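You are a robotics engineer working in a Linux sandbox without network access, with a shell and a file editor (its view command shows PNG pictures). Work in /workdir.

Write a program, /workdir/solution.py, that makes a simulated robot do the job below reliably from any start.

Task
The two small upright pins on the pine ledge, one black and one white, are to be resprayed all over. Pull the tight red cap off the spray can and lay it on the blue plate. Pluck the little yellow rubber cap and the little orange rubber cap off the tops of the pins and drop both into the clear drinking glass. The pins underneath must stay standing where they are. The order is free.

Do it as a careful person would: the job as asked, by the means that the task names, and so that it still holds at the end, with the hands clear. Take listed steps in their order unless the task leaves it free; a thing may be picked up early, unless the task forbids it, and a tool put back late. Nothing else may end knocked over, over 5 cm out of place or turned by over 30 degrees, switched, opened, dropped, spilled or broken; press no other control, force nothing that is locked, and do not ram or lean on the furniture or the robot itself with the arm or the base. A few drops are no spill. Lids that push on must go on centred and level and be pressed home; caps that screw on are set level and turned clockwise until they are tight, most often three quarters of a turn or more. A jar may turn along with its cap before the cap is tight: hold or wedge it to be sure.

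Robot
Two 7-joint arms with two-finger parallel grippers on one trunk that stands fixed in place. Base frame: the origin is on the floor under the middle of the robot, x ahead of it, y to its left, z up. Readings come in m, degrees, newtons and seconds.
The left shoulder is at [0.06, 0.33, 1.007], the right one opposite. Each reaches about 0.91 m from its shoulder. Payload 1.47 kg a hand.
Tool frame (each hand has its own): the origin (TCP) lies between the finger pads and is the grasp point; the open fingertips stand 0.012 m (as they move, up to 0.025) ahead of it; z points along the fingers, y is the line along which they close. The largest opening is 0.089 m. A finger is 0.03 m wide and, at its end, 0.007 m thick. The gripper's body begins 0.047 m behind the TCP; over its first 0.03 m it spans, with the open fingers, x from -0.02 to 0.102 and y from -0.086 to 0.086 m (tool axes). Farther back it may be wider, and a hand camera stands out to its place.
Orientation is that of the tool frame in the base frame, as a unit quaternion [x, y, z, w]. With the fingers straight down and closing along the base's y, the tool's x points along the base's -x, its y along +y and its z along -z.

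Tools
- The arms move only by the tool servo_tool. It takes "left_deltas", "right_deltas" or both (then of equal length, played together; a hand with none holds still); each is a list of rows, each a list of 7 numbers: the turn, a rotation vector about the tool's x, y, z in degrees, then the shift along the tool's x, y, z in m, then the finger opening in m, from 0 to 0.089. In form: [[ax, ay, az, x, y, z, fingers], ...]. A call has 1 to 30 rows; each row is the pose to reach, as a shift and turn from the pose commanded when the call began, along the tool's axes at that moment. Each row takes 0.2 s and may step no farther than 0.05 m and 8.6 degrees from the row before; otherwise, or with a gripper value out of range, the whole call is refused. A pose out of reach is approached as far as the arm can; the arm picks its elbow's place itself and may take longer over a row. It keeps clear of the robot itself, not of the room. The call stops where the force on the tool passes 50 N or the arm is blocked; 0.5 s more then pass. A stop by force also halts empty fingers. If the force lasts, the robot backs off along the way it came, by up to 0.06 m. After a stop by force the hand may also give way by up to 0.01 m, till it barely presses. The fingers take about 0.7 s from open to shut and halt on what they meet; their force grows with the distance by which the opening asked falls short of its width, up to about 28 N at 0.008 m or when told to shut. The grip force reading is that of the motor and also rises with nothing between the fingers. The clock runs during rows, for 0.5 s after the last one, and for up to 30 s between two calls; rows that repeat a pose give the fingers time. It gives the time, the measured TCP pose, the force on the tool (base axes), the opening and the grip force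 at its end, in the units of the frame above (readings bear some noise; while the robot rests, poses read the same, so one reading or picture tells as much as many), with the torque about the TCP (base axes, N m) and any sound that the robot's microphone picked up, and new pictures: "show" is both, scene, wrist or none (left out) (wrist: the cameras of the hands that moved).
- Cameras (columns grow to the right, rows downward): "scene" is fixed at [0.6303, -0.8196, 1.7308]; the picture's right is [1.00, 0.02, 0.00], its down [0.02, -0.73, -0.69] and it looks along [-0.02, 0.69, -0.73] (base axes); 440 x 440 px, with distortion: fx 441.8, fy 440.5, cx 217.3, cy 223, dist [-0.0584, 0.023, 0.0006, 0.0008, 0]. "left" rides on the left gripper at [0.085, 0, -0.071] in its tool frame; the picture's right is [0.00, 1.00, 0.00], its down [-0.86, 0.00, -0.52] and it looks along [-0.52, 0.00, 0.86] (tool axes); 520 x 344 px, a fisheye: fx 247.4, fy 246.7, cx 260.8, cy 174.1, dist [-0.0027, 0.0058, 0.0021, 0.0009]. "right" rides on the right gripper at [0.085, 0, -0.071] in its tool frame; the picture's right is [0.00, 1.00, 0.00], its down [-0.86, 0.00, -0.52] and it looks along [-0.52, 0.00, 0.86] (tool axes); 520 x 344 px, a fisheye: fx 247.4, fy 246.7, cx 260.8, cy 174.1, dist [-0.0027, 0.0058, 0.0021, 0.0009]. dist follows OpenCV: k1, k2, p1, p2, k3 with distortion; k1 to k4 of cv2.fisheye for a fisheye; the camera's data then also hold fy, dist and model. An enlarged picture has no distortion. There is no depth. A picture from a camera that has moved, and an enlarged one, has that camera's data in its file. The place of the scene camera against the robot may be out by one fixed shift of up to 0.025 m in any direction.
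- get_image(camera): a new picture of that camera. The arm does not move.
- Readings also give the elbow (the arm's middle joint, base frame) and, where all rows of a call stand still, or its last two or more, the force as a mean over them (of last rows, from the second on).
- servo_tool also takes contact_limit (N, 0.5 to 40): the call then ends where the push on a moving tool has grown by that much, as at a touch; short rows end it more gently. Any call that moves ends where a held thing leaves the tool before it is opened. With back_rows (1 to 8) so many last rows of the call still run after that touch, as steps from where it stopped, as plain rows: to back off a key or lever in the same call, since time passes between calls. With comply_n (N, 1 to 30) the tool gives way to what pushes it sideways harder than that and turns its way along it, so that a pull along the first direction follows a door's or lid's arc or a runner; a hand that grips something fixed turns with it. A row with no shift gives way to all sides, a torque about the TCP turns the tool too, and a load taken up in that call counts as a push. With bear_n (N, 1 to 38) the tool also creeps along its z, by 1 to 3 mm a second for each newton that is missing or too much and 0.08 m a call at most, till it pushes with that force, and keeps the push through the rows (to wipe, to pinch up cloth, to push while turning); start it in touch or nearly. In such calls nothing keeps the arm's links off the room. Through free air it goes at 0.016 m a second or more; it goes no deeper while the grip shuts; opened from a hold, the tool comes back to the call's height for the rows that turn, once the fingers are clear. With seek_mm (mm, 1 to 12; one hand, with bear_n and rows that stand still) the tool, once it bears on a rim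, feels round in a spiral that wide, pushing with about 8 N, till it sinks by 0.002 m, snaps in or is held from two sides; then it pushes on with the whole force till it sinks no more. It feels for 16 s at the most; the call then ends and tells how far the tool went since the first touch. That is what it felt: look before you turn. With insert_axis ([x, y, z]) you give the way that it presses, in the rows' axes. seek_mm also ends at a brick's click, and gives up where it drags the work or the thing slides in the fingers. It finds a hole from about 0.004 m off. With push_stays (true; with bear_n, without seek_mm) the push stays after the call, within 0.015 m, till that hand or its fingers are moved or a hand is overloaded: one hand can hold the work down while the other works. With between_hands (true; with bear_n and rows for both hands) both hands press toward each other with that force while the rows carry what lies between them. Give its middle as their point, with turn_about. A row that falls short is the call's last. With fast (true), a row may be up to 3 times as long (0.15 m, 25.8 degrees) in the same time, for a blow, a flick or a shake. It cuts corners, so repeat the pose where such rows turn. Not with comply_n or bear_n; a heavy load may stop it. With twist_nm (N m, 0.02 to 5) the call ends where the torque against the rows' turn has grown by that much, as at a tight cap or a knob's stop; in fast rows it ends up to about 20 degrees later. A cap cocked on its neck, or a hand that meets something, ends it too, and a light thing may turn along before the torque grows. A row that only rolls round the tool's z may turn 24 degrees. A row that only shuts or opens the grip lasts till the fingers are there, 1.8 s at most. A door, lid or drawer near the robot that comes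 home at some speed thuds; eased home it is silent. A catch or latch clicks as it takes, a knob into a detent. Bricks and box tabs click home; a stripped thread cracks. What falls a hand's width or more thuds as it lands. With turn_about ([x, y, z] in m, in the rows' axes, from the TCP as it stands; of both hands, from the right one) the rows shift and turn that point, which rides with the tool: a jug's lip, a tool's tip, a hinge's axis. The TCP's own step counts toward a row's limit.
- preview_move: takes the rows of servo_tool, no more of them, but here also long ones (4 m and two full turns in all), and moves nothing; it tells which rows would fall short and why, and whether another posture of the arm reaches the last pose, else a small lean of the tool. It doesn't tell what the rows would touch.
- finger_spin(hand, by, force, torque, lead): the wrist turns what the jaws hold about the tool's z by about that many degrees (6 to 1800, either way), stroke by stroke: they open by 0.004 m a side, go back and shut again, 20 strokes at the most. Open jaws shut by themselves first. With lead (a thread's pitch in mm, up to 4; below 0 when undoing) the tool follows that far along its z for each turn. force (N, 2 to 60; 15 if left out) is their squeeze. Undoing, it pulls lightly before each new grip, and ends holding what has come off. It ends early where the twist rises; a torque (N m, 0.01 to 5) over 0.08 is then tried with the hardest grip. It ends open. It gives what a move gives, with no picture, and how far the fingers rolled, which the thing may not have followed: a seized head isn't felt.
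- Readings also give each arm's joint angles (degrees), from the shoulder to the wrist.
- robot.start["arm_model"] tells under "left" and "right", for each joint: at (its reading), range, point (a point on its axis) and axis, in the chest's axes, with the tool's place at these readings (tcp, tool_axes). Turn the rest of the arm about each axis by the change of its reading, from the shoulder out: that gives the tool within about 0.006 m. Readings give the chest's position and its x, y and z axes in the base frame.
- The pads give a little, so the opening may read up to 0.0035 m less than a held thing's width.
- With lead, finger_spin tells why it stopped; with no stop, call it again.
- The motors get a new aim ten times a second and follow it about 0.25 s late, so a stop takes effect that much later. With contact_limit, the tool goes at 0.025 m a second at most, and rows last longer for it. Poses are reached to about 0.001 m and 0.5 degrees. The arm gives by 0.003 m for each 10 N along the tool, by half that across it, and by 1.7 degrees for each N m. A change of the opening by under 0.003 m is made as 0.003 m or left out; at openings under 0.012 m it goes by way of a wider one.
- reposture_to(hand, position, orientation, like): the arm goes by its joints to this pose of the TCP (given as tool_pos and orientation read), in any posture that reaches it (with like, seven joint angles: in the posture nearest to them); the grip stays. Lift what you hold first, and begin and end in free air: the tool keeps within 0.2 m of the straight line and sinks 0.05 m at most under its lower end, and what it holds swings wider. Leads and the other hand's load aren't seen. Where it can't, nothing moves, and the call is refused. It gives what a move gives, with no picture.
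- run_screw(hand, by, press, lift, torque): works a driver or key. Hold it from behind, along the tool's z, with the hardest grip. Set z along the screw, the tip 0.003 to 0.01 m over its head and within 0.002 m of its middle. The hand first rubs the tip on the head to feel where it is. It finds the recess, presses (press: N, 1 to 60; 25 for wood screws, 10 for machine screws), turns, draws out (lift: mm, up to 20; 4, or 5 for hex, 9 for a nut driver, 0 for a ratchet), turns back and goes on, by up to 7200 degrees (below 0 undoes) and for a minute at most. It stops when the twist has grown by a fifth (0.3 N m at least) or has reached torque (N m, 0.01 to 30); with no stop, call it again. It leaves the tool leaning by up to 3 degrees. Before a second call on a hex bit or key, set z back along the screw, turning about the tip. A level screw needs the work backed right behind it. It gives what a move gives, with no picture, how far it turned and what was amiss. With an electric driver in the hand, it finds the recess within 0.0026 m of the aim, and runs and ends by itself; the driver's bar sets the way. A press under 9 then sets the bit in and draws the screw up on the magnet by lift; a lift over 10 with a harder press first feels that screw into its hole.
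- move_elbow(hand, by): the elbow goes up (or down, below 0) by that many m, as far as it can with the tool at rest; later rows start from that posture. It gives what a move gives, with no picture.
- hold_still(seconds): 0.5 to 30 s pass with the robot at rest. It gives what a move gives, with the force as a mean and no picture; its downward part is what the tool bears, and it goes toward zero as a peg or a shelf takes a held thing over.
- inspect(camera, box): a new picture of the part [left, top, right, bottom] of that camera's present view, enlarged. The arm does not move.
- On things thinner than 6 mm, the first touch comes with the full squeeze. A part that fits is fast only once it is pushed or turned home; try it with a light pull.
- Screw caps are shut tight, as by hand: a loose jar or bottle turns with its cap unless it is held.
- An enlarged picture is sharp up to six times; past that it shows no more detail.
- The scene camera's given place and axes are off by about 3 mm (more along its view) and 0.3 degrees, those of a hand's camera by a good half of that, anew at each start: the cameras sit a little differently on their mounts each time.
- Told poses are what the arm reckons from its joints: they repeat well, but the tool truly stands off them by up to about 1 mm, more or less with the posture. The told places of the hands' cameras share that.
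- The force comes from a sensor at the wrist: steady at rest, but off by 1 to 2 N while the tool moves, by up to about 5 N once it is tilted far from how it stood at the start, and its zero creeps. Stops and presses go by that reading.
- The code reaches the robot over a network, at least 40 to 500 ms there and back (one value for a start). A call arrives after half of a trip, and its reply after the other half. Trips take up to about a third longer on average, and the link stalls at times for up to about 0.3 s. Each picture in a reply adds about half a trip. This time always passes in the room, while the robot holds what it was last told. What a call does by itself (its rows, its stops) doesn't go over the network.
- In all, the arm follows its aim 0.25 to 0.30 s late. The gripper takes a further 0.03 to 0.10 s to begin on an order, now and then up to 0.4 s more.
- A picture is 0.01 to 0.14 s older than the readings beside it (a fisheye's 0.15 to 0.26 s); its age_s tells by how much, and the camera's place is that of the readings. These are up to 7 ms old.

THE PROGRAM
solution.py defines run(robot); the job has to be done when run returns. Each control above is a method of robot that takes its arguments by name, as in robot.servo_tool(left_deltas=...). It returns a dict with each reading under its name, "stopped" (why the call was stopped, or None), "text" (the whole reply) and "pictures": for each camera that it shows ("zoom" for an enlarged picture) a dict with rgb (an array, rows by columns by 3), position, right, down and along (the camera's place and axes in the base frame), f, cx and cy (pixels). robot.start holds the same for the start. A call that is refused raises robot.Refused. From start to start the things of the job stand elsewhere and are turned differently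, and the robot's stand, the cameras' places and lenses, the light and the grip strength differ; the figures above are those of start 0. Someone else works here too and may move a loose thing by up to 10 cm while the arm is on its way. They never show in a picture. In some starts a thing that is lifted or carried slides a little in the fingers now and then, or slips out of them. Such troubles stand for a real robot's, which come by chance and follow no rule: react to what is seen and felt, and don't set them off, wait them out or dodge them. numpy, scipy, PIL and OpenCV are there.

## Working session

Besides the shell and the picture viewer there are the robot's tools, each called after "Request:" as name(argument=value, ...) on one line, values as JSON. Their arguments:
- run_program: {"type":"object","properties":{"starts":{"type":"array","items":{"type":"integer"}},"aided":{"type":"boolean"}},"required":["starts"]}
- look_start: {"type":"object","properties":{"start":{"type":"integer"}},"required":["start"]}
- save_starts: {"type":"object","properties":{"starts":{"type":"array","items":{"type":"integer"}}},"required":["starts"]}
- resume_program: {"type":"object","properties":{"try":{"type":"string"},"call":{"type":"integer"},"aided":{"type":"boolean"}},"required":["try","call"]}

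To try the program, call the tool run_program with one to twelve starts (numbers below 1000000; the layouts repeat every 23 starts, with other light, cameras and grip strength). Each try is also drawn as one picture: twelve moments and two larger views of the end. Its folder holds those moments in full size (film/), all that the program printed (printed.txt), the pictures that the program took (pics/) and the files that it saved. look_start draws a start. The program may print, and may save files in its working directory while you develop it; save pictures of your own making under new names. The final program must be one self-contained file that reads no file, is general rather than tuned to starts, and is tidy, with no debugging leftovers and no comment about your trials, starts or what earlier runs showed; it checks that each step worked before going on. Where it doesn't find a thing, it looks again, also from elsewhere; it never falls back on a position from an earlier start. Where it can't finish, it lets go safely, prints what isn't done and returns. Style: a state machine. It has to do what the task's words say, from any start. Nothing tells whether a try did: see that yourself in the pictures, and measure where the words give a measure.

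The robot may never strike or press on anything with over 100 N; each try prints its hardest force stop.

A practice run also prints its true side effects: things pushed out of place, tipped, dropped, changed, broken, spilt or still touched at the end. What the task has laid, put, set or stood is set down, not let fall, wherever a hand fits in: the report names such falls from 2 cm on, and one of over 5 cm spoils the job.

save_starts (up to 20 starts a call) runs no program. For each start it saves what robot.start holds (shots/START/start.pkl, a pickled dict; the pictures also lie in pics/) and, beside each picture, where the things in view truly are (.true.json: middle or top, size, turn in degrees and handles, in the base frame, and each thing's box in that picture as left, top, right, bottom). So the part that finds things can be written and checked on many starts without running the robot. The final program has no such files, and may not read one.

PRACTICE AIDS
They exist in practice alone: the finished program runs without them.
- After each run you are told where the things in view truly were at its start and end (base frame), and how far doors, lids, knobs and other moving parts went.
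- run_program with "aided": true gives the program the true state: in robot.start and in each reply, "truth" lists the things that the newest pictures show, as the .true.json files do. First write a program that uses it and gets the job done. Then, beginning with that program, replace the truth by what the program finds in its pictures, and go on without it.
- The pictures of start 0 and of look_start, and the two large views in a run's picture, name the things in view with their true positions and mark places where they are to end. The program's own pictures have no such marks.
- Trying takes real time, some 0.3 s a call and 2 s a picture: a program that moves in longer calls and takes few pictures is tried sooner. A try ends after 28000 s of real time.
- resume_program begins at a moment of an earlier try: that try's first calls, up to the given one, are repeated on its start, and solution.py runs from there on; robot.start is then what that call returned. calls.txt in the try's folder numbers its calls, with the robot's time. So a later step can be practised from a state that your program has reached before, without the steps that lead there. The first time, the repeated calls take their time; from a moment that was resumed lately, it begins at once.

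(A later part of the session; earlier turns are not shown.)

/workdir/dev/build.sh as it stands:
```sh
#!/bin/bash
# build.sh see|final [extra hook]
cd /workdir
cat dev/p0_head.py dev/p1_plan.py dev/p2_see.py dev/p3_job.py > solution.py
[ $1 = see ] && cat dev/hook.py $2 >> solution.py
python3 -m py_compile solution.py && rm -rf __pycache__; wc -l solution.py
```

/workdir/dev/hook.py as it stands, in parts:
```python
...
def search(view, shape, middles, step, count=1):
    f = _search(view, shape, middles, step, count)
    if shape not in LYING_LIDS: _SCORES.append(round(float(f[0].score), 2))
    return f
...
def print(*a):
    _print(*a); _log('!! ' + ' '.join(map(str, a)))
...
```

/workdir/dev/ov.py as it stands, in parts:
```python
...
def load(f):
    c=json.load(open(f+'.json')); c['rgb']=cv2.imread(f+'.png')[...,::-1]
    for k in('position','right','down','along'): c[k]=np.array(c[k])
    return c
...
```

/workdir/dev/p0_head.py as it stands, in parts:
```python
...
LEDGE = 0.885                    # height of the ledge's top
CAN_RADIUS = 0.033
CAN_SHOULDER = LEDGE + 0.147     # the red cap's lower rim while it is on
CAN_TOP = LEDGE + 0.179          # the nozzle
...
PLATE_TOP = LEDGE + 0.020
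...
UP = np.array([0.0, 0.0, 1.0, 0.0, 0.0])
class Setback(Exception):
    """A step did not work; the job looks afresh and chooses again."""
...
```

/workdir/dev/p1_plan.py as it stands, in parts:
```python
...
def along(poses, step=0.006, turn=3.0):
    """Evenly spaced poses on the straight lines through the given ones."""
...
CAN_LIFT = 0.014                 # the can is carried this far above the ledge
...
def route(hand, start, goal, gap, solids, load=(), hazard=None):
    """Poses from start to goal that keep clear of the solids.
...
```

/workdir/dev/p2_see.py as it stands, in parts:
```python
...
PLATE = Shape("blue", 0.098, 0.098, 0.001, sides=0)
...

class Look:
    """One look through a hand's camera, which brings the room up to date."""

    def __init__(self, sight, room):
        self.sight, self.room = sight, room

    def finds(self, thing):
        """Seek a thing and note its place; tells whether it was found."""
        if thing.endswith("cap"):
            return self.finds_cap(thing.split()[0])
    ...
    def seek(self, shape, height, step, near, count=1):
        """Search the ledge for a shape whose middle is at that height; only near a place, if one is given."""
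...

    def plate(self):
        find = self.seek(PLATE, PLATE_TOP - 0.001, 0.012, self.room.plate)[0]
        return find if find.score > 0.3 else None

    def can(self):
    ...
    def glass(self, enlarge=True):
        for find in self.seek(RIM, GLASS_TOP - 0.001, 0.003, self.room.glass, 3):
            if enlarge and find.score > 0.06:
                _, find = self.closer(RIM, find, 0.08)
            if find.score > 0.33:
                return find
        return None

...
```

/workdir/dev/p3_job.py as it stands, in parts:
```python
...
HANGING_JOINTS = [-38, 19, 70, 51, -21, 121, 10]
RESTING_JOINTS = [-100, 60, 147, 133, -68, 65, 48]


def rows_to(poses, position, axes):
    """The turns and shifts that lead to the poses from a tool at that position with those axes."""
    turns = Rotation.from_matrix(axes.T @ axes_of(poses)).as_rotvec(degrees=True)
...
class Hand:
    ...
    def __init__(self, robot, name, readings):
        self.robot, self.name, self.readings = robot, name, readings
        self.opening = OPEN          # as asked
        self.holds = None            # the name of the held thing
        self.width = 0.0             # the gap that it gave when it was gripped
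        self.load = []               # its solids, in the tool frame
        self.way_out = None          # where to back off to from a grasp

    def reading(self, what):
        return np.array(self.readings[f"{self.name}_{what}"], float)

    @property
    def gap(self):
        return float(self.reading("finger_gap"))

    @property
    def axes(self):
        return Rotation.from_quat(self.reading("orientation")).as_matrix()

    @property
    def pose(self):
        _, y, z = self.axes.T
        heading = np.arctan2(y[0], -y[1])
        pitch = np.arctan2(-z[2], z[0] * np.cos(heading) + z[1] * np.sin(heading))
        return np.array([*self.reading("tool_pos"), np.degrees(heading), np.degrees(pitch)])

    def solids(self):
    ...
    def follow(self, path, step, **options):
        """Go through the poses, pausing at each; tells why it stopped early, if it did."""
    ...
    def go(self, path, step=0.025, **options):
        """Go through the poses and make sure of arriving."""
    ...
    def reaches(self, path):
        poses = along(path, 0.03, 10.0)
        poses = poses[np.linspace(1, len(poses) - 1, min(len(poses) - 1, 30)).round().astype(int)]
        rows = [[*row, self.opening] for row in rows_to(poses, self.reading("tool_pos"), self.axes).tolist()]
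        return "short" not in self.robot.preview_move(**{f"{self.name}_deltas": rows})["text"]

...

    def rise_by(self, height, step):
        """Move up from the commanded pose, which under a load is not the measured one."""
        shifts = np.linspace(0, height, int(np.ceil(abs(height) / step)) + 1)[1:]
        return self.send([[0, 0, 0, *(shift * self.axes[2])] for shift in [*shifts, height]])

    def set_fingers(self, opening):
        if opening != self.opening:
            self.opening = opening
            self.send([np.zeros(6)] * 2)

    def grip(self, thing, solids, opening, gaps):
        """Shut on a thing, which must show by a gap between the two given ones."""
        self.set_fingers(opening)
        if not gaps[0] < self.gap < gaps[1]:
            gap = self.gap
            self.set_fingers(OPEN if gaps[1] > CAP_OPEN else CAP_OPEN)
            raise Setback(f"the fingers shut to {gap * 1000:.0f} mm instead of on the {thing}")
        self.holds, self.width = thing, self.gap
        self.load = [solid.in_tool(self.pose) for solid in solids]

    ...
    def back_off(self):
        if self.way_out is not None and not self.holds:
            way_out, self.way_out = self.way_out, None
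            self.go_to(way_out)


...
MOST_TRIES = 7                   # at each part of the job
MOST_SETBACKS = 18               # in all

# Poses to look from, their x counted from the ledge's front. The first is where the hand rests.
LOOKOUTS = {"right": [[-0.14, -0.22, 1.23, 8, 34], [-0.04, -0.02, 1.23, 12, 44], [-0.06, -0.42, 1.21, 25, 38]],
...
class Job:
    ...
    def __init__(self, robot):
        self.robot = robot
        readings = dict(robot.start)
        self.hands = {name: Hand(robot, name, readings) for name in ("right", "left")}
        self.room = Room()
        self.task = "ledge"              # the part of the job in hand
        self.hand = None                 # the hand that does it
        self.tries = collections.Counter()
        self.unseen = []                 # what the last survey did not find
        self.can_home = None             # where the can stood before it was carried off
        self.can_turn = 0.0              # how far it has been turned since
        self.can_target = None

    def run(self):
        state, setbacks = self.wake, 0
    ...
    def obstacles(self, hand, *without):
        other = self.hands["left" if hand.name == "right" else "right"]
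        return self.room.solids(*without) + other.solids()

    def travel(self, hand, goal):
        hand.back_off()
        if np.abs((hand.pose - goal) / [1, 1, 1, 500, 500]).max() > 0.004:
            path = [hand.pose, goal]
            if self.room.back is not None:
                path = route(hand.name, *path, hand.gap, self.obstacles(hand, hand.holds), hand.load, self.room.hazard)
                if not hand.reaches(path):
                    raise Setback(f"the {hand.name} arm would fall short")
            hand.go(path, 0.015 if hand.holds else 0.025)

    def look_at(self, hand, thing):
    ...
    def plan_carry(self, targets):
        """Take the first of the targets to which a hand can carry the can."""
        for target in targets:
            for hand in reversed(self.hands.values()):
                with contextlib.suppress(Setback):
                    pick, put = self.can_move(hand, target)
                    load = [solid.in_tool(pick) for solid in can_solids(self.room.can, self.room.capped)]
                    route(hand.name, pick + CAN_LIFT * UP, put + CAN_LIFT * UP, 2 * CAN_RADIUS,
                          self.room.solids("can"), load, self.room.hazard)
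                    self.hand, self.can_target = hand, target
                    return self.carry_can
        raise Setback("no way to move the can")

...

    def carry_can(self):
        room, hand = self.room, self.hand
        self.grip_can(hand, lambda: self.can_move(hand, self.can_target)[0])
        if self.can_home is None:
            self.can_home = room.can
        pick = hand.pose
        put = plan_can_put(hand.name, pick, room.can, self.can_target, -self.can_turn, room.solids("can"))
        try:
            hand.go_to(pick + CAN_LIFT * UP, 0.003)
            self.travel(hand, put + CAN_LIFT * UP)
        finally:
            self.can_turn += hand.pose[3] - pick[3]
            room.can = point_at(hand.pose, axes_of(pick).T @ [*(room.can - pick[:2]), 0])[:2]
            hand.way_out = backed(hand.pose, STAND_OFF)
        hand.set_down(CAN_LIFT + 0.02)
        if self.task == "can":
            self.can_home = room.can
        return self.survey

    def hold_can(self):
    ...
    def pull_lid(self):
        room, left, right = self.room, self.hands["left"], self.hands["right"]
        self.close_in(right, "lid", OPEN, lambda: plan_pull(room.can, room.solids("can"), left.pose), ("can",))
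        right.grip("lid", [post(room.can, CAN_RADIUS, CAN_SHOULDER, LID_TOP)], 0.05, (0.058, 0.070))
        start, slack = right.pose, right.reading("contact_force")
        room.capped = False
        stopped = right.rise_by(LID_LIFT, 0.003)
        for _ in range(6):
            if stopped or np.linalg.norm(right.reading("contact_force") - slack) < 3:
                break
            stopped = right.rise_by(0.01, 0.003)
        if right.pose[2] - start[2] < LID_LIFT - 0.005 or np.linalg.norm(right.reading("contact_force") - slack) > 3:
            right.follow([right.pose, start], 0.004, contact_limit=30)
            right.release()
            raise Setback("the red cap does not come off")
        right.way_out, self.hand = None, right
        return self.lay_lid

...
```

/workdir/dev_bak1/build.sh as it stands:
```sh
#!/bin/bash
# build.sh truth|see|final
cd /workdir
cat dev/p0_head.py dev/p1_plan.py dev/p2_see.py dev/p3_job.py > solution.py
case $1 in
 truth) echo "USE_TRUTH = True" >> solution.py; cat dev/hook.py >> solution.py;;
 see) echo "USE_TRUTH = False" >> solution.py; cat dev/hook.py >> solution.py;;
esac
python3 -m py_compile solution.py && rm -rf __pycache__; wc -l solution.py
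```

```bash
cd /workdir; python3 - <<'E'
import glob,re
for f in sorted(glob.glob('runs/0*_start*/log.txt')):
    L=open(f).read().split('\n'); st=''
    for i,l in enumerate(L):
        if l.startswith('=='): st=l.split()[1]
        if 'at can' in l and st=='carry_can':
            F=lambda s:re.search(r' F=\[([^]]*)\]',s).group(1).split(', ')[2]
            seq=[]
            for m in L[i-1:i+8]:
                if m.startswith('=='): break
                if ' F=' in m: seq.append(F(m)+('@'+re.search(r'p=\[([^]]*)\]',m).group(1).split()[2][:5]))
            print(f.split('/')[1],seq)
E
```

```text
009_start102 ['-1.8@1.012', '-1.7@1.012', '-5.7@1.019', '-5.6@1.020', '-4.3@1.011', '-1.6@1.012']
009_start102 ['-1.2@1.012', '-1.2@1.012', '-5.4@1.021', '-5.3@1.020', '-3.5@1.012', '-1.2@1.012']
009_start103 ['-0.3@1.012', '-0.1@1.012', '-4.0@1.019', '-4.1@1.02', '-2.5@1.012', '-0.1@1.012']
009_start103 ['-0.1@1.012', '0.0@1.012', '1.4@1.022', '4.6@1.022', '7.8@1.022']
009_start103 ['-0.2@1.011', '-0.1@1.012', '-4.0@1.015', '-4.1@1.019', '-3.8@1.021']
009_start103 ['-0.3@1.012', '0.5@1.012', '0.9@1.012', '-4.0@1.018', '-3.8@1.018']
009_start104 ['0.9@1.011', '1.9@1.012', '-3.4@1.019', '-3.5@1.020', '-1.0@1.012', '0.9@1.012']
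009_start104 ['0.7@1.012', '1.2@1.013', '-3.3@1.020', '-3.3@1.021', '-1.5@1.012', '0.9@1.012']
009_start106 ['0.4@1.012', '1.2@1.012', '-3.4@1.019', '-3.1@1.020', '-1.8@1.012', '1.2@1.012']
009_start106 ['0.8@1.011', '1.2@1.011', '-3.2@1.019', '-3.0@1.018', '-1.7@1.011', '0.7@1.011']
011_start103 ['0.2@1.011', '0.7@1.012', '-4.2@1.018', '-4.1@1.020', '-2.4@1.012', '0.0@1.012']
011_start103 ['-0.2@1.011', '0.4@1.011', '-3.8@1.019', '-4.2@1.019', '-2.2@1.011', '-0.1@1.011']
011_start107 ['-0.8@1.011', '-0.7@1.012', '-4.5@1.019', '-4.8@1.020', '-2.7@1.014', '-0.8@1.014']
011_start107 ['-0.6@1.011', '-0.2@1.012', '-4.7@1.019', '-4.7@1.02', '-2.4@1.016', '-0.7@1.016']
011_start108 ['0.1@1.012', '0.3@1.012', '-4.2@1.019', '-4.0@1.021', '-2.4@1.012', '0.0@1.012']
011_start108 ['-0.2@1.011', '0.6@1.011', '-4.2@1.018', '-4.0@1.020', '-2.8@1.011', '-0.2@1.011']
011_start110 ['-0.7@1.011', '-0.2@1.013', '-4.4@1.020', '-4.9@1.021', '-3.4@1.013', '-0.9@1.013']
011_start110 ['-0.6@1.011', '-1.1@1.011', '-5.1@1.02', '-2.8@1.011', '-1.0@1.012']
011_start110 ['-1.1@1.012', '-0.7@1.013', '1.8@1.021', '0.2@1.021', '-1.2@1.021']
011_start110 ['-1.0@1.011', '-0.9@1.011', '-4.9@1.019', '-4.9@1.020', '-2.7@1.017', '-0.6@1.017']
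012_start107 ['-0.6@1.011', '-0.3@1.012', '-4.5@1.025', '0.0@1.029']
012_start107 ['-1.2@1.012', '-0.2@1.013', '-5.2@1.026', '-0.7@1.027', '-0.1@1.026', '-0.6@1.026']
012_start108 ['0.2@1.012', '0.3@1.012', '-3.9@1.026', '-4.0@1.026', '-2.1@1.012', '0.1@1.012']
012_start108 ['-0.4@1.011', '0.3@1.012', '-4.4@1.026', '-4.3@1.025', '-2.4@1.012', '-0.3@1.012']
```

```bash
cd /workdir; cat dev/t_plan.py; cat dump.py; python3 dump.py 0 1 2>/dev/null | head -40; grep -h "^ledge" runs/01[12]*/log.txt; ls shots/0/pics; python3 -c "
import json;d=json.load(open('shots/0/pics/000_scene.true.json'));print(json.dumps(d)[:2500])"
```

```text
import json,time,sys
exec(open('dev/p0_head.py').read()+open('dev/p1_plan.py').read())
np.set_printoptions(precision=3,suppress=True,linewidth=170)
TUB1={0:.129,1:.115,2:.178,6:.089,8:.245,9:.283,10:.065,15:.109,16:.141,17:.363,18:.099,21:.112}
def room_of(s):
    T=json.load(open(f'shots/{s}/pics/000_scene.true.json'))['things']
    g=lambda n:sorted([np.array(t['centre']) for t in T if t['name']==n],key=lambda p:p[1])
    r=Room(); pins=g('plunger pin'); r.front=pins[0][0]-0.06; r.back=r.front+0.327
    t1=TUB1.get(s,pins[1][1]+0.255); r.end=t1-0.604; r.tubs=(r.front+0.02,r.front+0.152,t1-0.06)
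    r.can=g('spray can')[0][:2]; r.glass=g('tumbler')[0][:2]; r.plate=g('side plate')[0][:2]
    r.pins={'orange':pins[0][:2],'yellow':pins[1][:2]}; r.caps={k:np.r_[v,0.925] for k,v in r.pins.items()}
    return r
if __name__=='__main__':
  for s in map(int,sys.argv[1:]):
    r=room_of(s); print('==',s,'can',r.can); t0=time.time()
    for col in('orange','yellow'):
        try:
            so=r.solids(col+' cap',col+' pin')
            g=plan_cap_grasp('right',r.caps[col],so,True); rm=clearance(approach(g),hand_solids(CAP_OPEN),so).min()
            del r.caps[col]; d=plan_drop('right',r.glass,CAP_HELD_AT,r.solids())
            p=route('right',g+0.03*UP,d,0.024,r.solids(),[Solid(CAP_HELD_AT,[0,0,0],pad=0.015)],r.hazard)
            print(' ',col,g[3:],f'room {rm:.3f} drop',d,f'short {np.linalg.norm(point_at(d,CAP_HELD_AT)[:2]-r.glass):.3f} room {clearance(d,hand_solids(CAP_OPEN),r.solids())[0]:.3f} reach {spare_reach("right",d):.3f} n',len(p))
        except Setback as e: print('  !!',col,e); r.caps.pop(col,0)
    so=r.solids('can'); t1=time.time()
    h,p,v=plan_uncapping(r.can,so); print('  in place',h,p,round(v,4),f'{time.time()-t1:.1f}s')
    if not np.isfinite(v):
        for k,sp in enumerate(r.work_spots()[:8]):
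            h,p,v=plan_uncapping(sp,so)
            if np.isfinite(v): print('  spot',k,sp,h,p,round(v,4)); break
        else: print('  !! no spot'); continue
        try:
            a,b=plan_can_move('left',r.can,sp,0,so,LID_TOP)
            pa=route('left',a+0.008*UP,b+0.008*UP,0.066,so,[x.in_tool(a) for x in can_solids(r.can,True)],r.hazard)
            print('  move',a,b,'room',can_grasp_room('left',r.can,a[None],so,LID_TOP),can_grasp_room('left',sp,b[None],so,LID_TOP),'reach',round(spare_reach('left',a),3),'n',len(pa),'lift',round(pa[:,2].max()-a[2],3))
        except Setback as e: print('  !!',e)
    print(f'  {time.time()-t0:.1f}s')
import json,glob,sys,pickle
import numpy as np
for s in sys.argv[1:]:
    st=pickle.load(open(f'shots/{s}/start.pkl','rb'))
    seen={}
    for c in ['scene','left','right']:
        for t in json.load(open(f'shots/{s}/pics/000_{c}.true.json'))['things']:
            seen.setdefault((t['name'],tuple(t['centre'])),(t,[]))[1].append(c)
    o=f'{s:>2} '
    for k,(t,c) in sorted(seen.items()):
        if t['name'] in('masking cap','lid'): continue
        o+=f"{t['name'].split()[-1]}({t['centre'][0]:.3f},{t['centre'][1]:.3f}) "
    sizes={(t['name'],tuple(t['size']),tuple(t['foot_top_z'])) for t,c in seen.values()}
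    print(o, 'cam',np.round(st['pictures']['scene']['position'],2), 'L',np.round(st['left_tool_pos'],2),'R',np.round(st['right_tool_pos'],2))
    allsz=globals().setdefault('allsz',set()); allsz|=sizes
for a in sorted(allsz): print(a)
 0 pin(0.720,-0.206) pin(0.720,-0.126) plate(0.833,-0.372) can(0.865,-0.042) tumbler(0.879,-0.198)  cam [ 0.63 -0.82  1.73] L [0.31 0.1  1.28] R [ 0.34 -0.2   1.26]
 1 pin(0.720,-0.220) pin(0.720,-0.140) plate(0.771,-0.374) can(0.698,-0.035) tumbler(0.856,-0.057)  cam [ 0.73 -0.9   1.63] L [0.31 0.09 1.27] R [ 0.34 -0.19  1.2 ]
('lid', (0.066, 0.066, 0.051), (1.032, 1.084))
('masking cap', (0.024, 0.023, 0.02), (0.915, 0.935))
('plunger pin', (0.022, 0.022, 0.03), (0.885, 0.915))
('side plate', (0.2, 0.197, 0.02), (0.885, 0.905))
('spray can', (0.066, 0.066, 0.179), (0.885, 1.064))
('tumbler', (0.08, 0.078, 0.092), (0.885, 0.977))
ledge 0.5060000000000001 0.8420000000000004 -0.38399999999999956 tubs (np.float64(0.5300000000000001), np.float64(0.6660000000000003), np.float64(0.21600000000000036))
ledge 0.6500000000000002 1.0020000000000007 -0.5359999999999997 tubs (np.float64(0.6820000000000003), np.float64(0.8140000000000004), np.float64(0.1400000000000003))
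ledge 0.5980000000000002 0.9460000000000005 -0.49199999999999966 tubs (np.float64(0.6340000000000002), np.float64(0.7660000000000003), np.float64(0.05600000000000022))
ledge 0.6180000000000002 0.9980000000000006 -0.5319999999999997 tubs (np.float64(0.6780000000000003), np.float64(0.8140000000000004), np.float64(0.07600000000000023))
ledge 0.5020000000000001 0.8460000000000004 -0.37199999999999955 tubs (np.float64(0.5260000000000001), np.float64(0.6660000000000003), np.float64(-0.176))
ledge 0.6500000000000002 1.0020000000000007 -0.5359999999999997 tubs (np.float64(0.6820000000000003), np.float64(0.8180000000000004), np.float64(0.04000000000000021))
ledge 0.5980000000000002 0.9420000000000005 -0.48399999999999965 tubs (np.float64(0.6300000000000002), np.float64(0.7660000000000003), np.float64(0.044000000000000206))
ledge 0.6460000000000002 0.9980000000000006 -0.5319999999999997 tubs (np.float64(0.6780000000000003), np.float64(0.8140000000000004), np.float64(0.08000000000000024))
ledge 0.5060000000000001 0.8460000000000004 -0.37199999999999955 tubs (np.float64(0.5220000000000001), np.float64(0.6660000000000003), np.float64(0.30000000000000043))
000_left.json
000_left.png
000_left.true.json
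000_right.json
000_right.png
000_right.true.json
000_scene.json
000_scene.png
000_scene.true.json
{"time_s": 0.0, "things": [{"name": "spray can", "centre": [0.865, -0.042, 0.974], "size": [0.066, 0.066, 0.179], "yaw": 102.0, "tilt": 0, "foot_top_z": [0.885, 1.064], "box": [300, 184, 336, 235]}, {"name": "side plate", "centre": [0.833, -0.372, 0.895], "size": [0.2, 0.197, 0.02], "yaw": -177.0, "tilt": 0, "foot_top_z": [0.885, 0.905], "box": [269, 296, 368, 384]}, {"name": "masking cap", "centre": [0.72, -0.126, 0.925], "size": [0.024, 0.023, 0.02], "yaw": 180.0, "tilt": 0, "foot_top_z": [0.915, 0.935], "box": [253, 234, 263, 246]}, {"name": "tumbler", "centre": [0.879, -0.198, 0.931], "size": [0.08, 0.078, 0.092], "yaw": -83.0, "tilt": 0, "foot_top_z": [0.885, 0.977], "box": [312, 236, 353, 286]}, {"name": "masking cap", "centre": [0.72, -0.206, 0.925], "size": [0.024, 0.023, 0.02], "yaw": 180.0, "tilt": 0, "foot_top_z": [0.915, 0.935], "box": [254, 261, 265, 272]}, {"name": "plunger pin", "centre": [0.72, -0.126, 0.9], "size": [0.022, 0.022, 0.03], "yaw": 180.0, "tilt": 0, "foot_top_z": [0.885, 0.915], "box": [253, 245, 262, 253]}, {"name": "plunger pin", "centre": [0.72, -0.206, 0.9], "size": [0.022, 0.022, 0.03], "yaw": 180.0, "tilt": 0, "foot_top_z": [0.885, 0.915], "box": [254, 271, 263, 280]}]}
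```

```bash
cd /workdir; cp -r dev dev_bak2; python3 - <<'E'
import re
def sub(f,a,b):
    s=open(f).read(); assert s.count(a)==1,(f,a,s.count(a)); open(f,'w').write(s.replace(a,b))
J='dev/p3_job.py'; S='dev/p2_see.py'; H='dev/p0_head.py'
sub(H,'CAN_RADIUS = 0.033\n','CAN_RADIUS = 0.033\n')
sub(J,'''RESTING_JOINTS = [-100, 60, 147, 133, -68, 65, 48]
''','''RESTING_JOINTS = [-100, 60, 147, 133, -68, 65, 48]

CAN_FELT = 2.5                   # N; a hand that bears the can feels more than this
CAN_LEG = 0.02                   # dragged this far by its neck, the can still rights itself
''')
sub(J,'''        self.load = []               # its solids, in the tool frame
''','''        self.load = []               # its solids, in the tool frame
        self.unloaded = 0.0          # the upward force before it was gripped
''')
sub(J,'''    @property
    def axes(self):
''','''    @property
    def borne(self):
        """How hard the held thing pulls the hand down."""
        return self.unloaded - self.reading("contact_force")[2]

    @property
    def axes(self):
''')
sub(J,'''    def rise_by(self, height, step):''','''    def carry_can(self, path):
        """Take the can along in short legs while it hangs in the fingers; tells whether it arrived."""
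        for pose in along(path, CAN_LEG, 6.0)[1:]:
            if self.borne < CAN_FELT or self.follow([self.pose, pose], 0.007):
                return False
        return True

    def rise_by(self, height, step):''')
sub(J,'''        self.set_fingers(opening)
        if not gaps[0]''','''        self.unloaded = self.reading("contact_force")[2]
        self.set_fingers(opening)
        if not gaps[0]''')
sub(J,'''    def travel(self, hand, goal):
        hand.back_off()
        if np.abs((hand.pose - goal) / [1, 1, 1, 500, 500]).max() > 0.004:
            path = [hand.pose, goal]
            if self.room.back is not None:
                path = route(hand.name, *path, hand.gap, self.obstacles(hand, hand.holds), hand.load, self.room.hazard)
                if not hand.reaches(path):
                    raise Setback(f"the {hand.name} arm would fall short")
            hand.go(path, 0.015 if hand.holds else 0.025)
''','''    def way(self, hand, goal):
        if self.room.back is None:
            return [hand.pose, goal]
        path = route(hand.name, hand.pose, goal, hand.gap, self.obstacles(hand, hand.holds), hand.load,
                     self.room.hazard)
        if not hand.reaches(path):
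            raise Setback(f"the {hand.name} arm would fall short")
        return path

    def travel(self, hand, goal):
        hand.back_off()
        if np.abs((hand.pose - goal) / [1, 1, 1, 500, 500]).max() > 0.004:
            hand.go(self.way(hand, goal), 0.015 if hand.holds else 0.025)
''')
sub(J,'''    def carry_can(self):
        room, hand = self.room, self.hand
''','''    def carry_can(self):
        """Take the can to its target just above the ledge, grasping it anew where it slides down."""
        room, hand = self.room, self.hand
''')
sub(J,'''            self.travel(hand, put + CAN_LIFT * UP)
''','''            arrived = hand.carry_can(self.way(hand, put + CAN_LIFT * UP))
''')
sub(J,'''        if self.task == "can":
            self.can_home = room.can
        return self.survey
''','''        if not arrived:
            self.regrasps += 1
            if self.regrasps > MOST_REGRASPS:
                raise Setback("the can keeps sliding down in the fingers")
            return self.carry_can
        if self.task == "can":
            self.can_home = room.can
        return self.survey
''')
sub(J,'''        self.can_target = None
''','''        self.can_target = None
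        self.regrasps = 0                # on the way there
''')
sub(J,'''self.hand, self.can_target = hand, target''','''self.hand, self.can_target, self.regrasps = hand, target, 0''')
sub(J,'''MOST_SETBACKS = 18               # in all
''','''MOST_SETBACKS = 18               # in all
MOST_REGRASPS = 6                # each time the can is carried
''')
sub(J,'''        start, slack = right.pose, right.reading("contact_force")
''','''        start = right.pose
''')
sub(J,'''            if stopped or np.linalg.norm(right.reading("contact_force") - slack) < 3:''','''            if stopped or right.borne < CAN_FELT:''')
sub(J,'''np.linalg.norm(right.reading("contact_force") - slack) > 3:''','''right.borne > CAN_FELT:''')

sub(S,'''    def plate(self):
        find = self.seek(PLATE, PLATE_TOP - 0.001, 0.012, self.room.plate)[0]
        return find if find.score > 0.3 else None
''','''    def plate(self):
        find = self.seek(PLATE, PLATE_TOP - 0.001, 0.012, self.room.plate)[0]
        return find if convincing(find, 0.3, self.room.plate) else None
''')
sub(S,'''            if find.score > 0.33:
                return find''','''            if convincing(find, 0.33, self.room.glass):
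                return find''')
sub(S,'''class Look:
''','''def convincing(find, score, place):
    """Whether a find has that score; a thing partly hidden needs less if it is in its known place."""
    in_place = place is not None and np.linalg.norm(find.middle[:2] - place) < 0.012
    return find.score > (0.6 * score if in_place else score)


class Look:
''')
E
dev/build.sh see
```

```text
1581 solution.py
```

Request:
run_program(starts=[107,111,112,113,114,115,116,117,118,119,120,121], aided=true)

```text
start 107: the program ran to its end; ended at 355 s after 205 calls; force stops 0; side effects: none; picture: runs/013_start107/film.png
truly, at the start (base frame, m): spray can middle [0.901, 0.013, 0.974], turned 29.0 degrees; side plate middle [0.751, -0.382, 0.895], turned -91.0 degrees; masking cap middle [0.67, -0.146, 0.925], turned -180.0 degrees; tumbler middle [0.872, -0.193, 0.931], turned -118.0 degrees; masking cap middle [0.67, -0.226, 0.925], turned -180.0 degrees; plunger pin middle [0.67, -0.146, 0.9], turned -180.0 degrees; plunger pin middle [0.67, -0.226, 0.9], turned -180.0 degrees; fixings tub middle [0.695, 0.109, 0.935], turned -90.0 degrees; fixings tub middle [0.698, 0.234, 0.935], turned -90.0 degrees
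truly, at the end (base frame, m): spray can middle [0.902, 0.012, 0.974], turned 20.0 degrees; side plate middle [0.751, -0.382, 0.895], turned -91.0 degrees; masking cap middle [0.881, -0.206, 0.907], turned 17.0 degrees; tumbler middle [0.872, -0.193, 0.931], turned -118.0 degrees; plunger pin middle [0.669, -0.143, 0.9], turned -180.0 degrees; plunger pin middle [0.67, -0.225, 0.9], turned -180.0 degrees; fixings tub middle [0.698, 0.234, 0.935], turned -90.0 degrees; fixings tub middle [0.697, 0.359, 0.935], turned -91.0 degrees; fixings tub middle [0.695, 0.109, 0.935], turned -90.0 degrees; fixings tub middle [0.691, 0.484, 0.935], turned -90.0 degrees
truly, parts that move: spline reel turns from 0 (shut) to 360 (open) degrees: 0 at the start, 0 to 0 on the way, 0 at the end
lid: the red cap does not come off
Done.

start 111: the program ran to its end; ended at 202 s after 122 calls; force stops 0; side effects: none; picture: runs/013_start111/film.png
truly, at the start (base frame, m): spray can middle [0.77, -0.006, 0.974], turned -110.0 degrees; side plate middle [0.889, -0.42, 0.895], turned -74.0 degrees; masking cap middle [0.77, -0.106, 0.925], turned 180.0 degrees; tumbler middle [0.88, -0.051, 0.931], turned -60.0 degrees; masking cap middle [0.77, -0.186, 0.925], turned 180.0 degrees; plunger pin middle [0.77, -0.106, 0.9], turned 180.0 degrees; plunger pin middle [0.77, -0.186, 0.9], turned 180.0 degrees
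truly, at the end (base frame, m): spray can middle [0.771, -0.004, 0.974], turned -108.0 degrees; side plate middle [0.889, -0.42, 0.895], turned -74.0 degrees; masking cap middle [0.886, -0.069, 0.907], turned 100.0 degrees; tumbler middle [0.88, -0.051, 0.931], turned -60.0 degrees; masking cap middle [0.898, -0.042, 0.907], turned -27.0 degrees; plunger pin middle [0.77, -0.106, 0.9], turned 180.0 degrees; plunger pin middle [0.77, -0.188, 0.9], turned -180.0 degrees; fixings tub middle [0.798, 0.274, 0.935], turned -90.0 degrees; fixings tub middle [0.795, 0.149, 0.935], turned -90.0 degrees; fixings tub middle [0.797, 0.399, 0.935], turned -91.0 degrees
lid: the lid slipped out of the fingers
Done.

start 112: the program ran to its end; ended at 403 s after 356 calls; force stops 0; side effects: none; picture: runs/013_start112/film.png
truly, at the start (base frame, m): spray can middle [0.897, 0.078, 0.974], turned 136.0 degrees; side plate middle [0.852, -0.409, 0.895], turned 110.0 degrees; masking cap middle [0.72, -0.168, 0.925], turned 180.0 degrees; tumbler middle [0.93, -0.157, 0.931], turned -18.0 degrees; masking cap middle [0.72, -0.248, 0.925], turned 180.0 degrees; plunger pin middle [0.72, -0.168, 0.9], turned 180.0 degrees; plunger pin middle [0.72, -0.248, 0.9], turned 180.0 degrees; fixings tub middle [0.747, 0.712, 0.935], turned -88.0 degrees; fixings tub middle [0.751, 0.587, 0.935], turned -88.0 degrees; fixings tub middle [0.741, 0.462, 0.935], turned -90.0 degrees; fixings tub middle [0.742, 0.837, 0.935], turned -92.0 degrees
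truly, at the end (base frame, m): spray can middle [0.897, 0.076, 0.974], turned 137.0 degrees; side plate middle [0.852, -0.409, 0.895], turned 110.0 degrees; masking cap middle [0.843, -0.091, 0.895], turned 177.0 degrees; tumbler middle [0.93, -0.157, 0.931], turned -18.0 degrees; masking cap middle [0.768, -0.243, 0.895], turned -132.0 degrees; plunger pin middle [0.72, -0.167, 0.9], turned -180.0 degrees; plunger pin middle [0.712, -0.252, 0.9], turned 178.0 degrees; fixings tub middle [0.748, 0.212, 0.935], turned -90.0 degrees; fixings tub middle [0.747, 0.337, 0.935], turned -91.0 degrees; fixings tub middle [0.745, 0.087, 0.935], turned -90.0 degrees; fixings tub middle [0.741, 0.462, 0.935], turned -90.0 degrees
truly, parts that move: spline reel turns from 0 (shut) to 360 (open) degrees: 0 at the start, 0 to 0 on the way, 0 at the end
yellow cap: the glass is not to be seen
yellow cap: the glass is not to be seen
yellow cap: the glass is not to be seen
yellow cap: the glass is not to be seen
yellow cap: the glass is not to be seen
yellow cap: the glass is not to be seen
yellow cap: the glass is not to be seen
orange cap: the glass is not to be seen
orange cap: the glass is not to be seen
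orange cap: the glass is not to be seen
orange cap: the glass is not to be seen
orange cap: the glass is not to be seen
orange cap: the glass is not to be seen
orange cap: the glass is not to be seen
Not done: the yellow cap is not seen in the glass; the orange cap is not seen in the glass.

start 113: the program ran to its end; ended at 259 s after 145 calls; force stops 0; side effects: none; picture: runs/013_start113/film.png
truly, at the start (base frame, m): spray can middle [0.854, -0.024, 0.974], turned 115.0 degrees; side plate middle [0.763, -0.431, 0.895], turned -96.0 degrees; masking cap middle [0.72, -0.143, 0.925], turned -180.0 degrees; tumbler middle [0.839, -0.217, 0.931], turned -28.0 degrees; masking cap middle [0.72, -0.223, 0.925], turned -180.0 degrees; plunger pin middle [0.72, -0.143, 0.9], turned -180.0 degrees; plunger pin middle [0.72, -0.223, 0.9], turned -180.0 degrees; fixings tub middle [0.741, 0.487, 0.935], turned -90.0 degrees; fixings tub middle [0.751, 0.612, 0.935], turned -88.0 degrees
truly, at the end (base frame, m): spray can middle [0.855, -0.026, 0.974], turned 112.0 degrees; side plate middle [0.763, -0.431, 0.895], turned -95.0 degrees; tumbler middle [0.839, -0.217, 0.931], turned -28.0 degrees; masking cap middle [0.85, -0.216, 0.907], turned -147.0 degrees; plunger pin middle [0.72, -0.142, 0.9], turned -180.0 degrees; plunger pin middle [0.72, -0.223, 0.9], turned -180.0 degrees; fixings tub middle [0.748, 0.237, 0.935], turned -90.0 degrees; fixings tub middle [0.747, 0.362, 0.935], turned -91.0 degrees; fixings tub middle [0.745, 0.112, 0.935], turned -90.0 degrees; fixings tub middle [0.741, 0.487, 0.935], turned -90.0 degrees; lid middle [0.762, -0.428, 0.917], turned 83.0 degrees
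truly, parts that move: spline reel turns from 0 (shut) to 360 (open) degrees: 0 at the start, 0 to 0 on the way, 0 at the end
Done.

start 114: the program ran to its end; ended at 264 s after 157 calls; force stops 0; side effects: none; picture: runs/013_start114/film.png
truly, at the start (base frame, m): spray can middle [0.844, 0.149, 0.974], turned 78.0 degrees; side plate middle [0.756, -0.363, 0.895], turned 75.0 degrees; masking cap middle [0.67, -0.093, 0.925], turned 180.0 degrees; tumbler middle [0.889, -0.004, 0.931], turned -159.0 degrees; masking cap middle [0.67, -0.173, 0.925], turned 180.0 degrees; plunger pin middle [0.67, -0.093, 0.9], turned 180.0 degrees; plunger pin middle [0.67, -0.173, 0.9], turned 180.0 degrees; fixings tub middle [0.695, 0.162, 0.935], turned -90.0 degrees; fixings tub middle [0.698, 0.287, 0.935], turned -90.0 degrees
truly, at the end (base frame, m): spray can middle [0.843, 0.149, 0.974], turned 78.0 degrees; side plate middle [0.756, -0.363, 0.895], turned 75.0 degrees; tumbler middle [0.889, -0.004, 0.931], turned -159.0 degrees; plunger pin middle [0.67, -0.093, 0.9], turned 180.0 degrees; plunger pin middle [0.67, -0.173, 0.9], turned 180.0 degrees; fixings tub middle [0.698, 0.287, 0.935], turned -90.0 degrees; fixings tub middle [0.695, 0.162, 0.935], turned -90.0 degrees; fixings tub middle [0.697, 0.412, 0.935], turned -91.0 degrees; lid middle [0.755, -0.36, 0.917], turned 49.0 degrees
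truly, parts that move: spline reel turns from 0 (shut) to 360 (open) degrees: 0 at the start, 0 to 0 on the way, 0 at the end
can: the can is not to be seen
Done.

start 115: the program ran to its end; ended at 228 s after 146 calls; force stops 0; side effects: none; picture: runs/013_start115/film.png
truly, at the start (base frame, m): spray can middle [0.865, -0.042, 0.974], turned 102.0 degrees; side plate middle [0.833, -0.372, 0.895], turned -177.0 degrees; masking cap middle [0.72, -0.126, 0.925], turned 180.0 degrees; tumbler middle [0.879, -0.198, 0.931], turned -83.0 degrees; masking cap middle [0.72, -0.206, 0.925], turned 180.0 degrees; plunger pin middle [0.72, -0.126, 0.9], turned 180.0 degrees; plunger pin middle [0.72, -0.206, 0.9], turned 180.0 degrees
truly, at the end (base frame, m): spray can middle [0.868, -0.042, 0.974], turned 106.0 degrees; side plate middle [0.833, -0.372, 0.895], turned -177.0 degrees; tumbler middle [0.879, -0.198, 0.931], turned -83.0 degrees; masking cap middle [0.876, -0.209, 0.907], turned -130.0 degrees; plunger pin middle [0.72, -0.126, 0.9], turned 180.0 degrees; plunger pin middle [0.72, -0.206, 0.9], turned -180.0 degrees; fixings tub middle [0.748, 0.254, 0.935], turned -90.0 degrees; fixings tub middle [0.745, 0.129, 0.935], turned -90.0 degrees; fixings tub middle [0.747, 0.379, 0.935], turned -91.0 degrees
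truly, parts that move: spline reel turns from 0 (shut) to 360 (open) degrees: 0 at the start, 0 to 0 on the way, 0 at the end
Done.

start 116: the program ran to its end; ended at 153 s after 94 calls; force stops 0; side effects: none; picture: runs/013_start116/film.png
truly, at the start (base frame, m): spray can middle [0.698, -0.035, 0.974], turned 98.0 degrees; side plate middle [0.771, -0.374, 0.895], turned -67.0 degrees; masking cap middle [0.72, -0.14, 0.925], turned 180.0 degrees; tumbler middle [0.856, -0.057, 0.931], turned -151.0 degrees; masking cap middle [0.72, -0.22, 0.925], turned 180.0 degrees; plunger pin middle [0.72, -0.14, 0.9], turned 180.0 degrees; plunger pin middle [0.72, -0.22, 0.9], turned 180.0 degrees; lid middle [0.698, -0.035, 1.058], turned 98.0 degrees
truly, at the end (base frame, m): spray can middle [0.699, -0.035, 0.974], turned 98.0 degrees; side plate middle [0.771, -0.374, 0.895], turned -67.0 degrees; masking cap middle [0.874, -0.048, 0.907], turned 35.0 degrees; tumbler middle [0.856, -0.057, 0.931], turned -151.0 degrees; plunger pin middle [0.721, -0.143, 0.9], turned 180.0 degrees; plunger pin middle [0.72, -0.222, 0.9], turned -180.0 degrees; fixings tub middle [0.748, 0.24, 0.935], turned -90.0 degrees; fixings tub middle [0.745, 0.115, 0.935], turned -90.0 degrees; fixings tub middle [0.747, 0.365, 0.935], turned -91.0 degrees; lid middle [0.773, -0.375, 0.917], turned 70.0 degrees; fixings tub middle [0.741, 0.49, 0.935], turned -90.0 degrees
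truly, parts that move: spline reel turns from 0 (shut) to 360 (open) degrees: 0 at the start, 0 to 0 on the way, 0 at the end
Done.

start 117: the program ran to its end; ended at 256 s after 132 calls; force stops 0; side effects: none; picture: runs/013_start117/film.png
truly, at the start (base frame, m): spray can middle [0.74, 0.049, 0.974], turned 114.0 degrees; side plate middle [0.897, -0.418, 0.895], turned -110.0 degrees; masking cap middle [0.72, -0.077, 0.925], turned -180.0 degrees; tumbler middle [0.873, -0.13, 0.931], turned -164.0 degrees; masking cap middle [0.72, -0.157, 0.925], turned -180.0 degrees; plunger pin middle [0.72, -0.077, 0.9], turned -180.0 degrees; plunger pin middle [0.72, -0.157, 0.9], turned -180.0 degrees
truly, at the end (base frame, m): spray can middle [0.742, 0.048, 0.974], turned 114.0 degrees; side plate middle [0.897, -0.418, 0.895], turned -110.0 degrees; tumbler middle [0.873, -0.13, 0.931], turned -164.0 degrees; plunger pin middle [0.72, -0.077, 0.9], turned 180.0 degrees; plunger pin middle [0.72, -0.157, 0.9], turned -180.0 degrees; fixings tub middle [0.745, 0.178, 0.935], turned -90.0 degrees; fixings tub middle [0.748, 0.303, 0.935], turned -90.0 degrees; fixings tub middle [0.747, 0.428, 0.935], turned -91.0 degrees
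truly, parts that move: spline reel turns from 0 (shut) to 360 (open) degrees: 0 at the start, 0 to 0 on the way, 0 at the end
Done.

start 118: the program ran to its end; ended at 269 s after 201 calls; force stops 0; side effects: none; picture: runs/013_start118/film.png
truly, at the start (base frame, m): spray can middle [0.714, 0.126, 0.974], turned -152.0 degrees; side plate middle [0.838, -0.368, 0.895], turned -21.0 degrees; masking cap middle [0.72, -0.005, 0.925], turned 180.0 degrees; tumbler middle [0.863, -0.108, 0.931], turned 151.0 degrees; masking cap middle [0.72, -0.085, 0.925], turned 180.0 degrees; plunger pin middle [0.72, -0.005, 0.9], turned 180.0 degrees; plunger pin middle [0.72, -0.085, 0.9], turned 180.0 degrees
truly, at the end (base frame, m): spray can middle [0.714, 0.129, 0.974], turned -151.0 degrees; side plate middle [0.838, -0.368, 0.895], turned -21.0 degrees; masking cap middle [0.72, -0.005, 0.925], turned 180.0 degrees; tumbler middle [0.863, -0.108, 0.931], turned 151.0 degrees; plunger pin middle [0.72, -0.005, 0.9], turned 180.0 degrees; plunger pin middle [0.72, -0.085, 0.9], turned 180.0 degrees; fixings tub middle [0.745, 0.25, 0.935], turned -90.0 degrees; fixings tub middle [0.748, 0.375, 0.935], turned -90.0 degrees
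truly, parts that move: spline reel turns from 0 (shut) to 360 (open) degrees: 0 at the start, 0 to 0 on the way, 0 at the end
yellow cap: the yellow cap is not to be seen
yellow cap: the yellow cap is not to be seen
yellow cap: the yellow cap is not to be seen
yellow cap: the yellow cap is not to be seen
yellow cap: the yellow cap is not to be seen
yellow cap: the yellow cap is not to be seen
yellow cap: the yellow cap is not to be seen
Not done: the yellow cap is not seen in the glass.

start 119: the program ran to its end; ended at 248 s after 152 calls; force stops 0; side effects: none; picture: runs/013_start119/film.png
truly, at the start (base frame, m): spray can middle [0.816, 0.103, 0.974], turned 110.0 degrees; side plate middle [0.799, -0.308, 0.895], turned -146.0 degrees; masking cap middle [0.72, -0.039, 0.925], turned 180.0 degrees; tumbler middle [0.92, -0.061, 0.931], turned 25.0 degrees; masking cap middle [0.72, -0.119, 0.925], turned 180.0 degrees; plunger pin middle [0.72, -0.039, 0.9], turned 180.0 degrees; plunger pin middle [0.72, -0.119, 0.9], turned 180.0 degrees
truly, at the end (base frame, m): spray can middle [0.815, 0.103, 0.974], turned 112.0 degrees; side plate middle [0.799, -0.308, 0.895], turned -146.0 degrees; tumbler middle [0.92, -0.061, 0.931], turned 25.0 degrees; plunger pin middle [0.72, -0.039, 0.9], turned 180.0 degrees; plunger pin middle [0.72, -0.119, 0.9], turned 180.0 degrees; fixings tub middle [0.745, 0.216, 0.935], turned -90.0 degrees; fixings tub middle [0.748, 0.341, 0.935], turned -90.0 degrees; lid middle [0.792, -0.307, 0.917], turned 80.0 degrees; fixings tub middle [0.747, 0.466, 0.935], turned -91.0 degrees
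truly, parts that move: spline reel turns from 0 (shut) to 360 (open) degrees: 0 at the start, 0 to 0 on the way, 0 at the end
Done.

start 120: the program ran to its end; ended at 252 s after 157 calls; force stops 0; side effects: none; picture: runs/013_start120/film.png
truly, at the start (base frame, m): spray can middle [0.869, 0.019, 0.974], turned 0.0 degrees; side plate middle [0.829, -0.441, 0.895], turned 96.0 degrees; masking cap middle [0.72, -0.184, 0.925], turned -180.0 degrees; tumbler middle [0.8, -0.238, 0.931], turned 76.0 degrees; masking cap middle [0.72, -0.264, 0.925], turned -180.0 degrees; plunger pin middle [0.72, -0.184, 0.9], turned -180.0 degrees; plunger pin middle [0.72, -0.264, 0.9], turned -180.0 degrees; fixings tub middle [0.751, 0.571, 0.935], turned -88.0 degrees; fixings tub middle [0.741, 0.446, 0.935], turned -90.0 degrees
truly, at the end (base frame, m): spray can middle [0.869, 0.018, 0.974], turned -2.0 degrees; side plate middle [0.829, -0.441, 0.895], turned 96.0 degrees; masking cap middle [0.81, -0.25, 0.907], turned -57.0 degrees; tumbler middle [0.8, -0.238, 0.931], turned 76.0 degrees; plunger pin middle [0.72, -0.184, 0.9], turned -180.0 degrees; plunger pin middle [0.72, -0.264, 0.9], turned -180.0 degrees; fixings tub middle [0.748, 0.196, 0.935], turned -90.0 degrees; fixings tub middle [0.747, 0.321, 0.935], turned -91.0 degrees; fixings tub middle [0.745, 0.071, 0.935], turned -90.0 degrees; fixings tub middle [0.741, 0.446, 0.935], turned -90.0 degrees
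Done.

start 121: the program ran to its end; ended at 202 s after 131 calls; force stops 0; side effects: none; picture: runs/013_start121/film.png
truly, at the start (base frame, m): spray can middle [0.722, -0.034, 0.974], turned -150.0 degrees; side plate middle [0.754, -0.423, 0.895], turned -96.0 degrees; masking cap middle [0.72, -0.166, 0.925], turned -180.0 degrees; tumbler middle [0.835, -0.138, 0.931], turned 129.0 degrees; masking cap middle [0.72, -0.246, 0.925], turned -180.0 degrees; plunger pin middle [0.72, -0.166, 0.9], turned -180.0 degrees; plunger pin middle [0.72, -0.246, 0.9], turned -180.0 degrees; lid middle [0.722, -0.034, 1.058], turned -150.0 degrees
truly, at the end (base frame, m): spray can middle [0.721, -0.032, 0.974], turned -150.0 degrees; side plate middle [0.754, -0.423, 0.895], turned -96.0 degrees; masking cap middle [0.815, -0.144, 0.907], turned 42.0 degrees; tumbler middle [0.835, -0.138, 0.931], turned 129.0 degrees; masking cap middle [0.838, -0.159, 0.907], turned 93.0 degrees; plunger pin middle [0.72, -0.166, 0.9], turned -180.0 degrees; plunger pin middle [0.72, -0.246, 0.9], turned -180.0 degrees; fixings tub middle [0.748, 0.214, 0.935], turned -90.0 degrees; fixings tub middle [0.747, 0.339, 0.935], turned -91.0 degrees; fixings tub middle [0.745, 0.089, 0.935], turned -90.0 degrees; fixings tub middle [0.741, 0.464, 0.935], turned -90.0 degrees; lid middle [0.757, -0.421, 0.917], turned -180.0 degrees
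Done.
```

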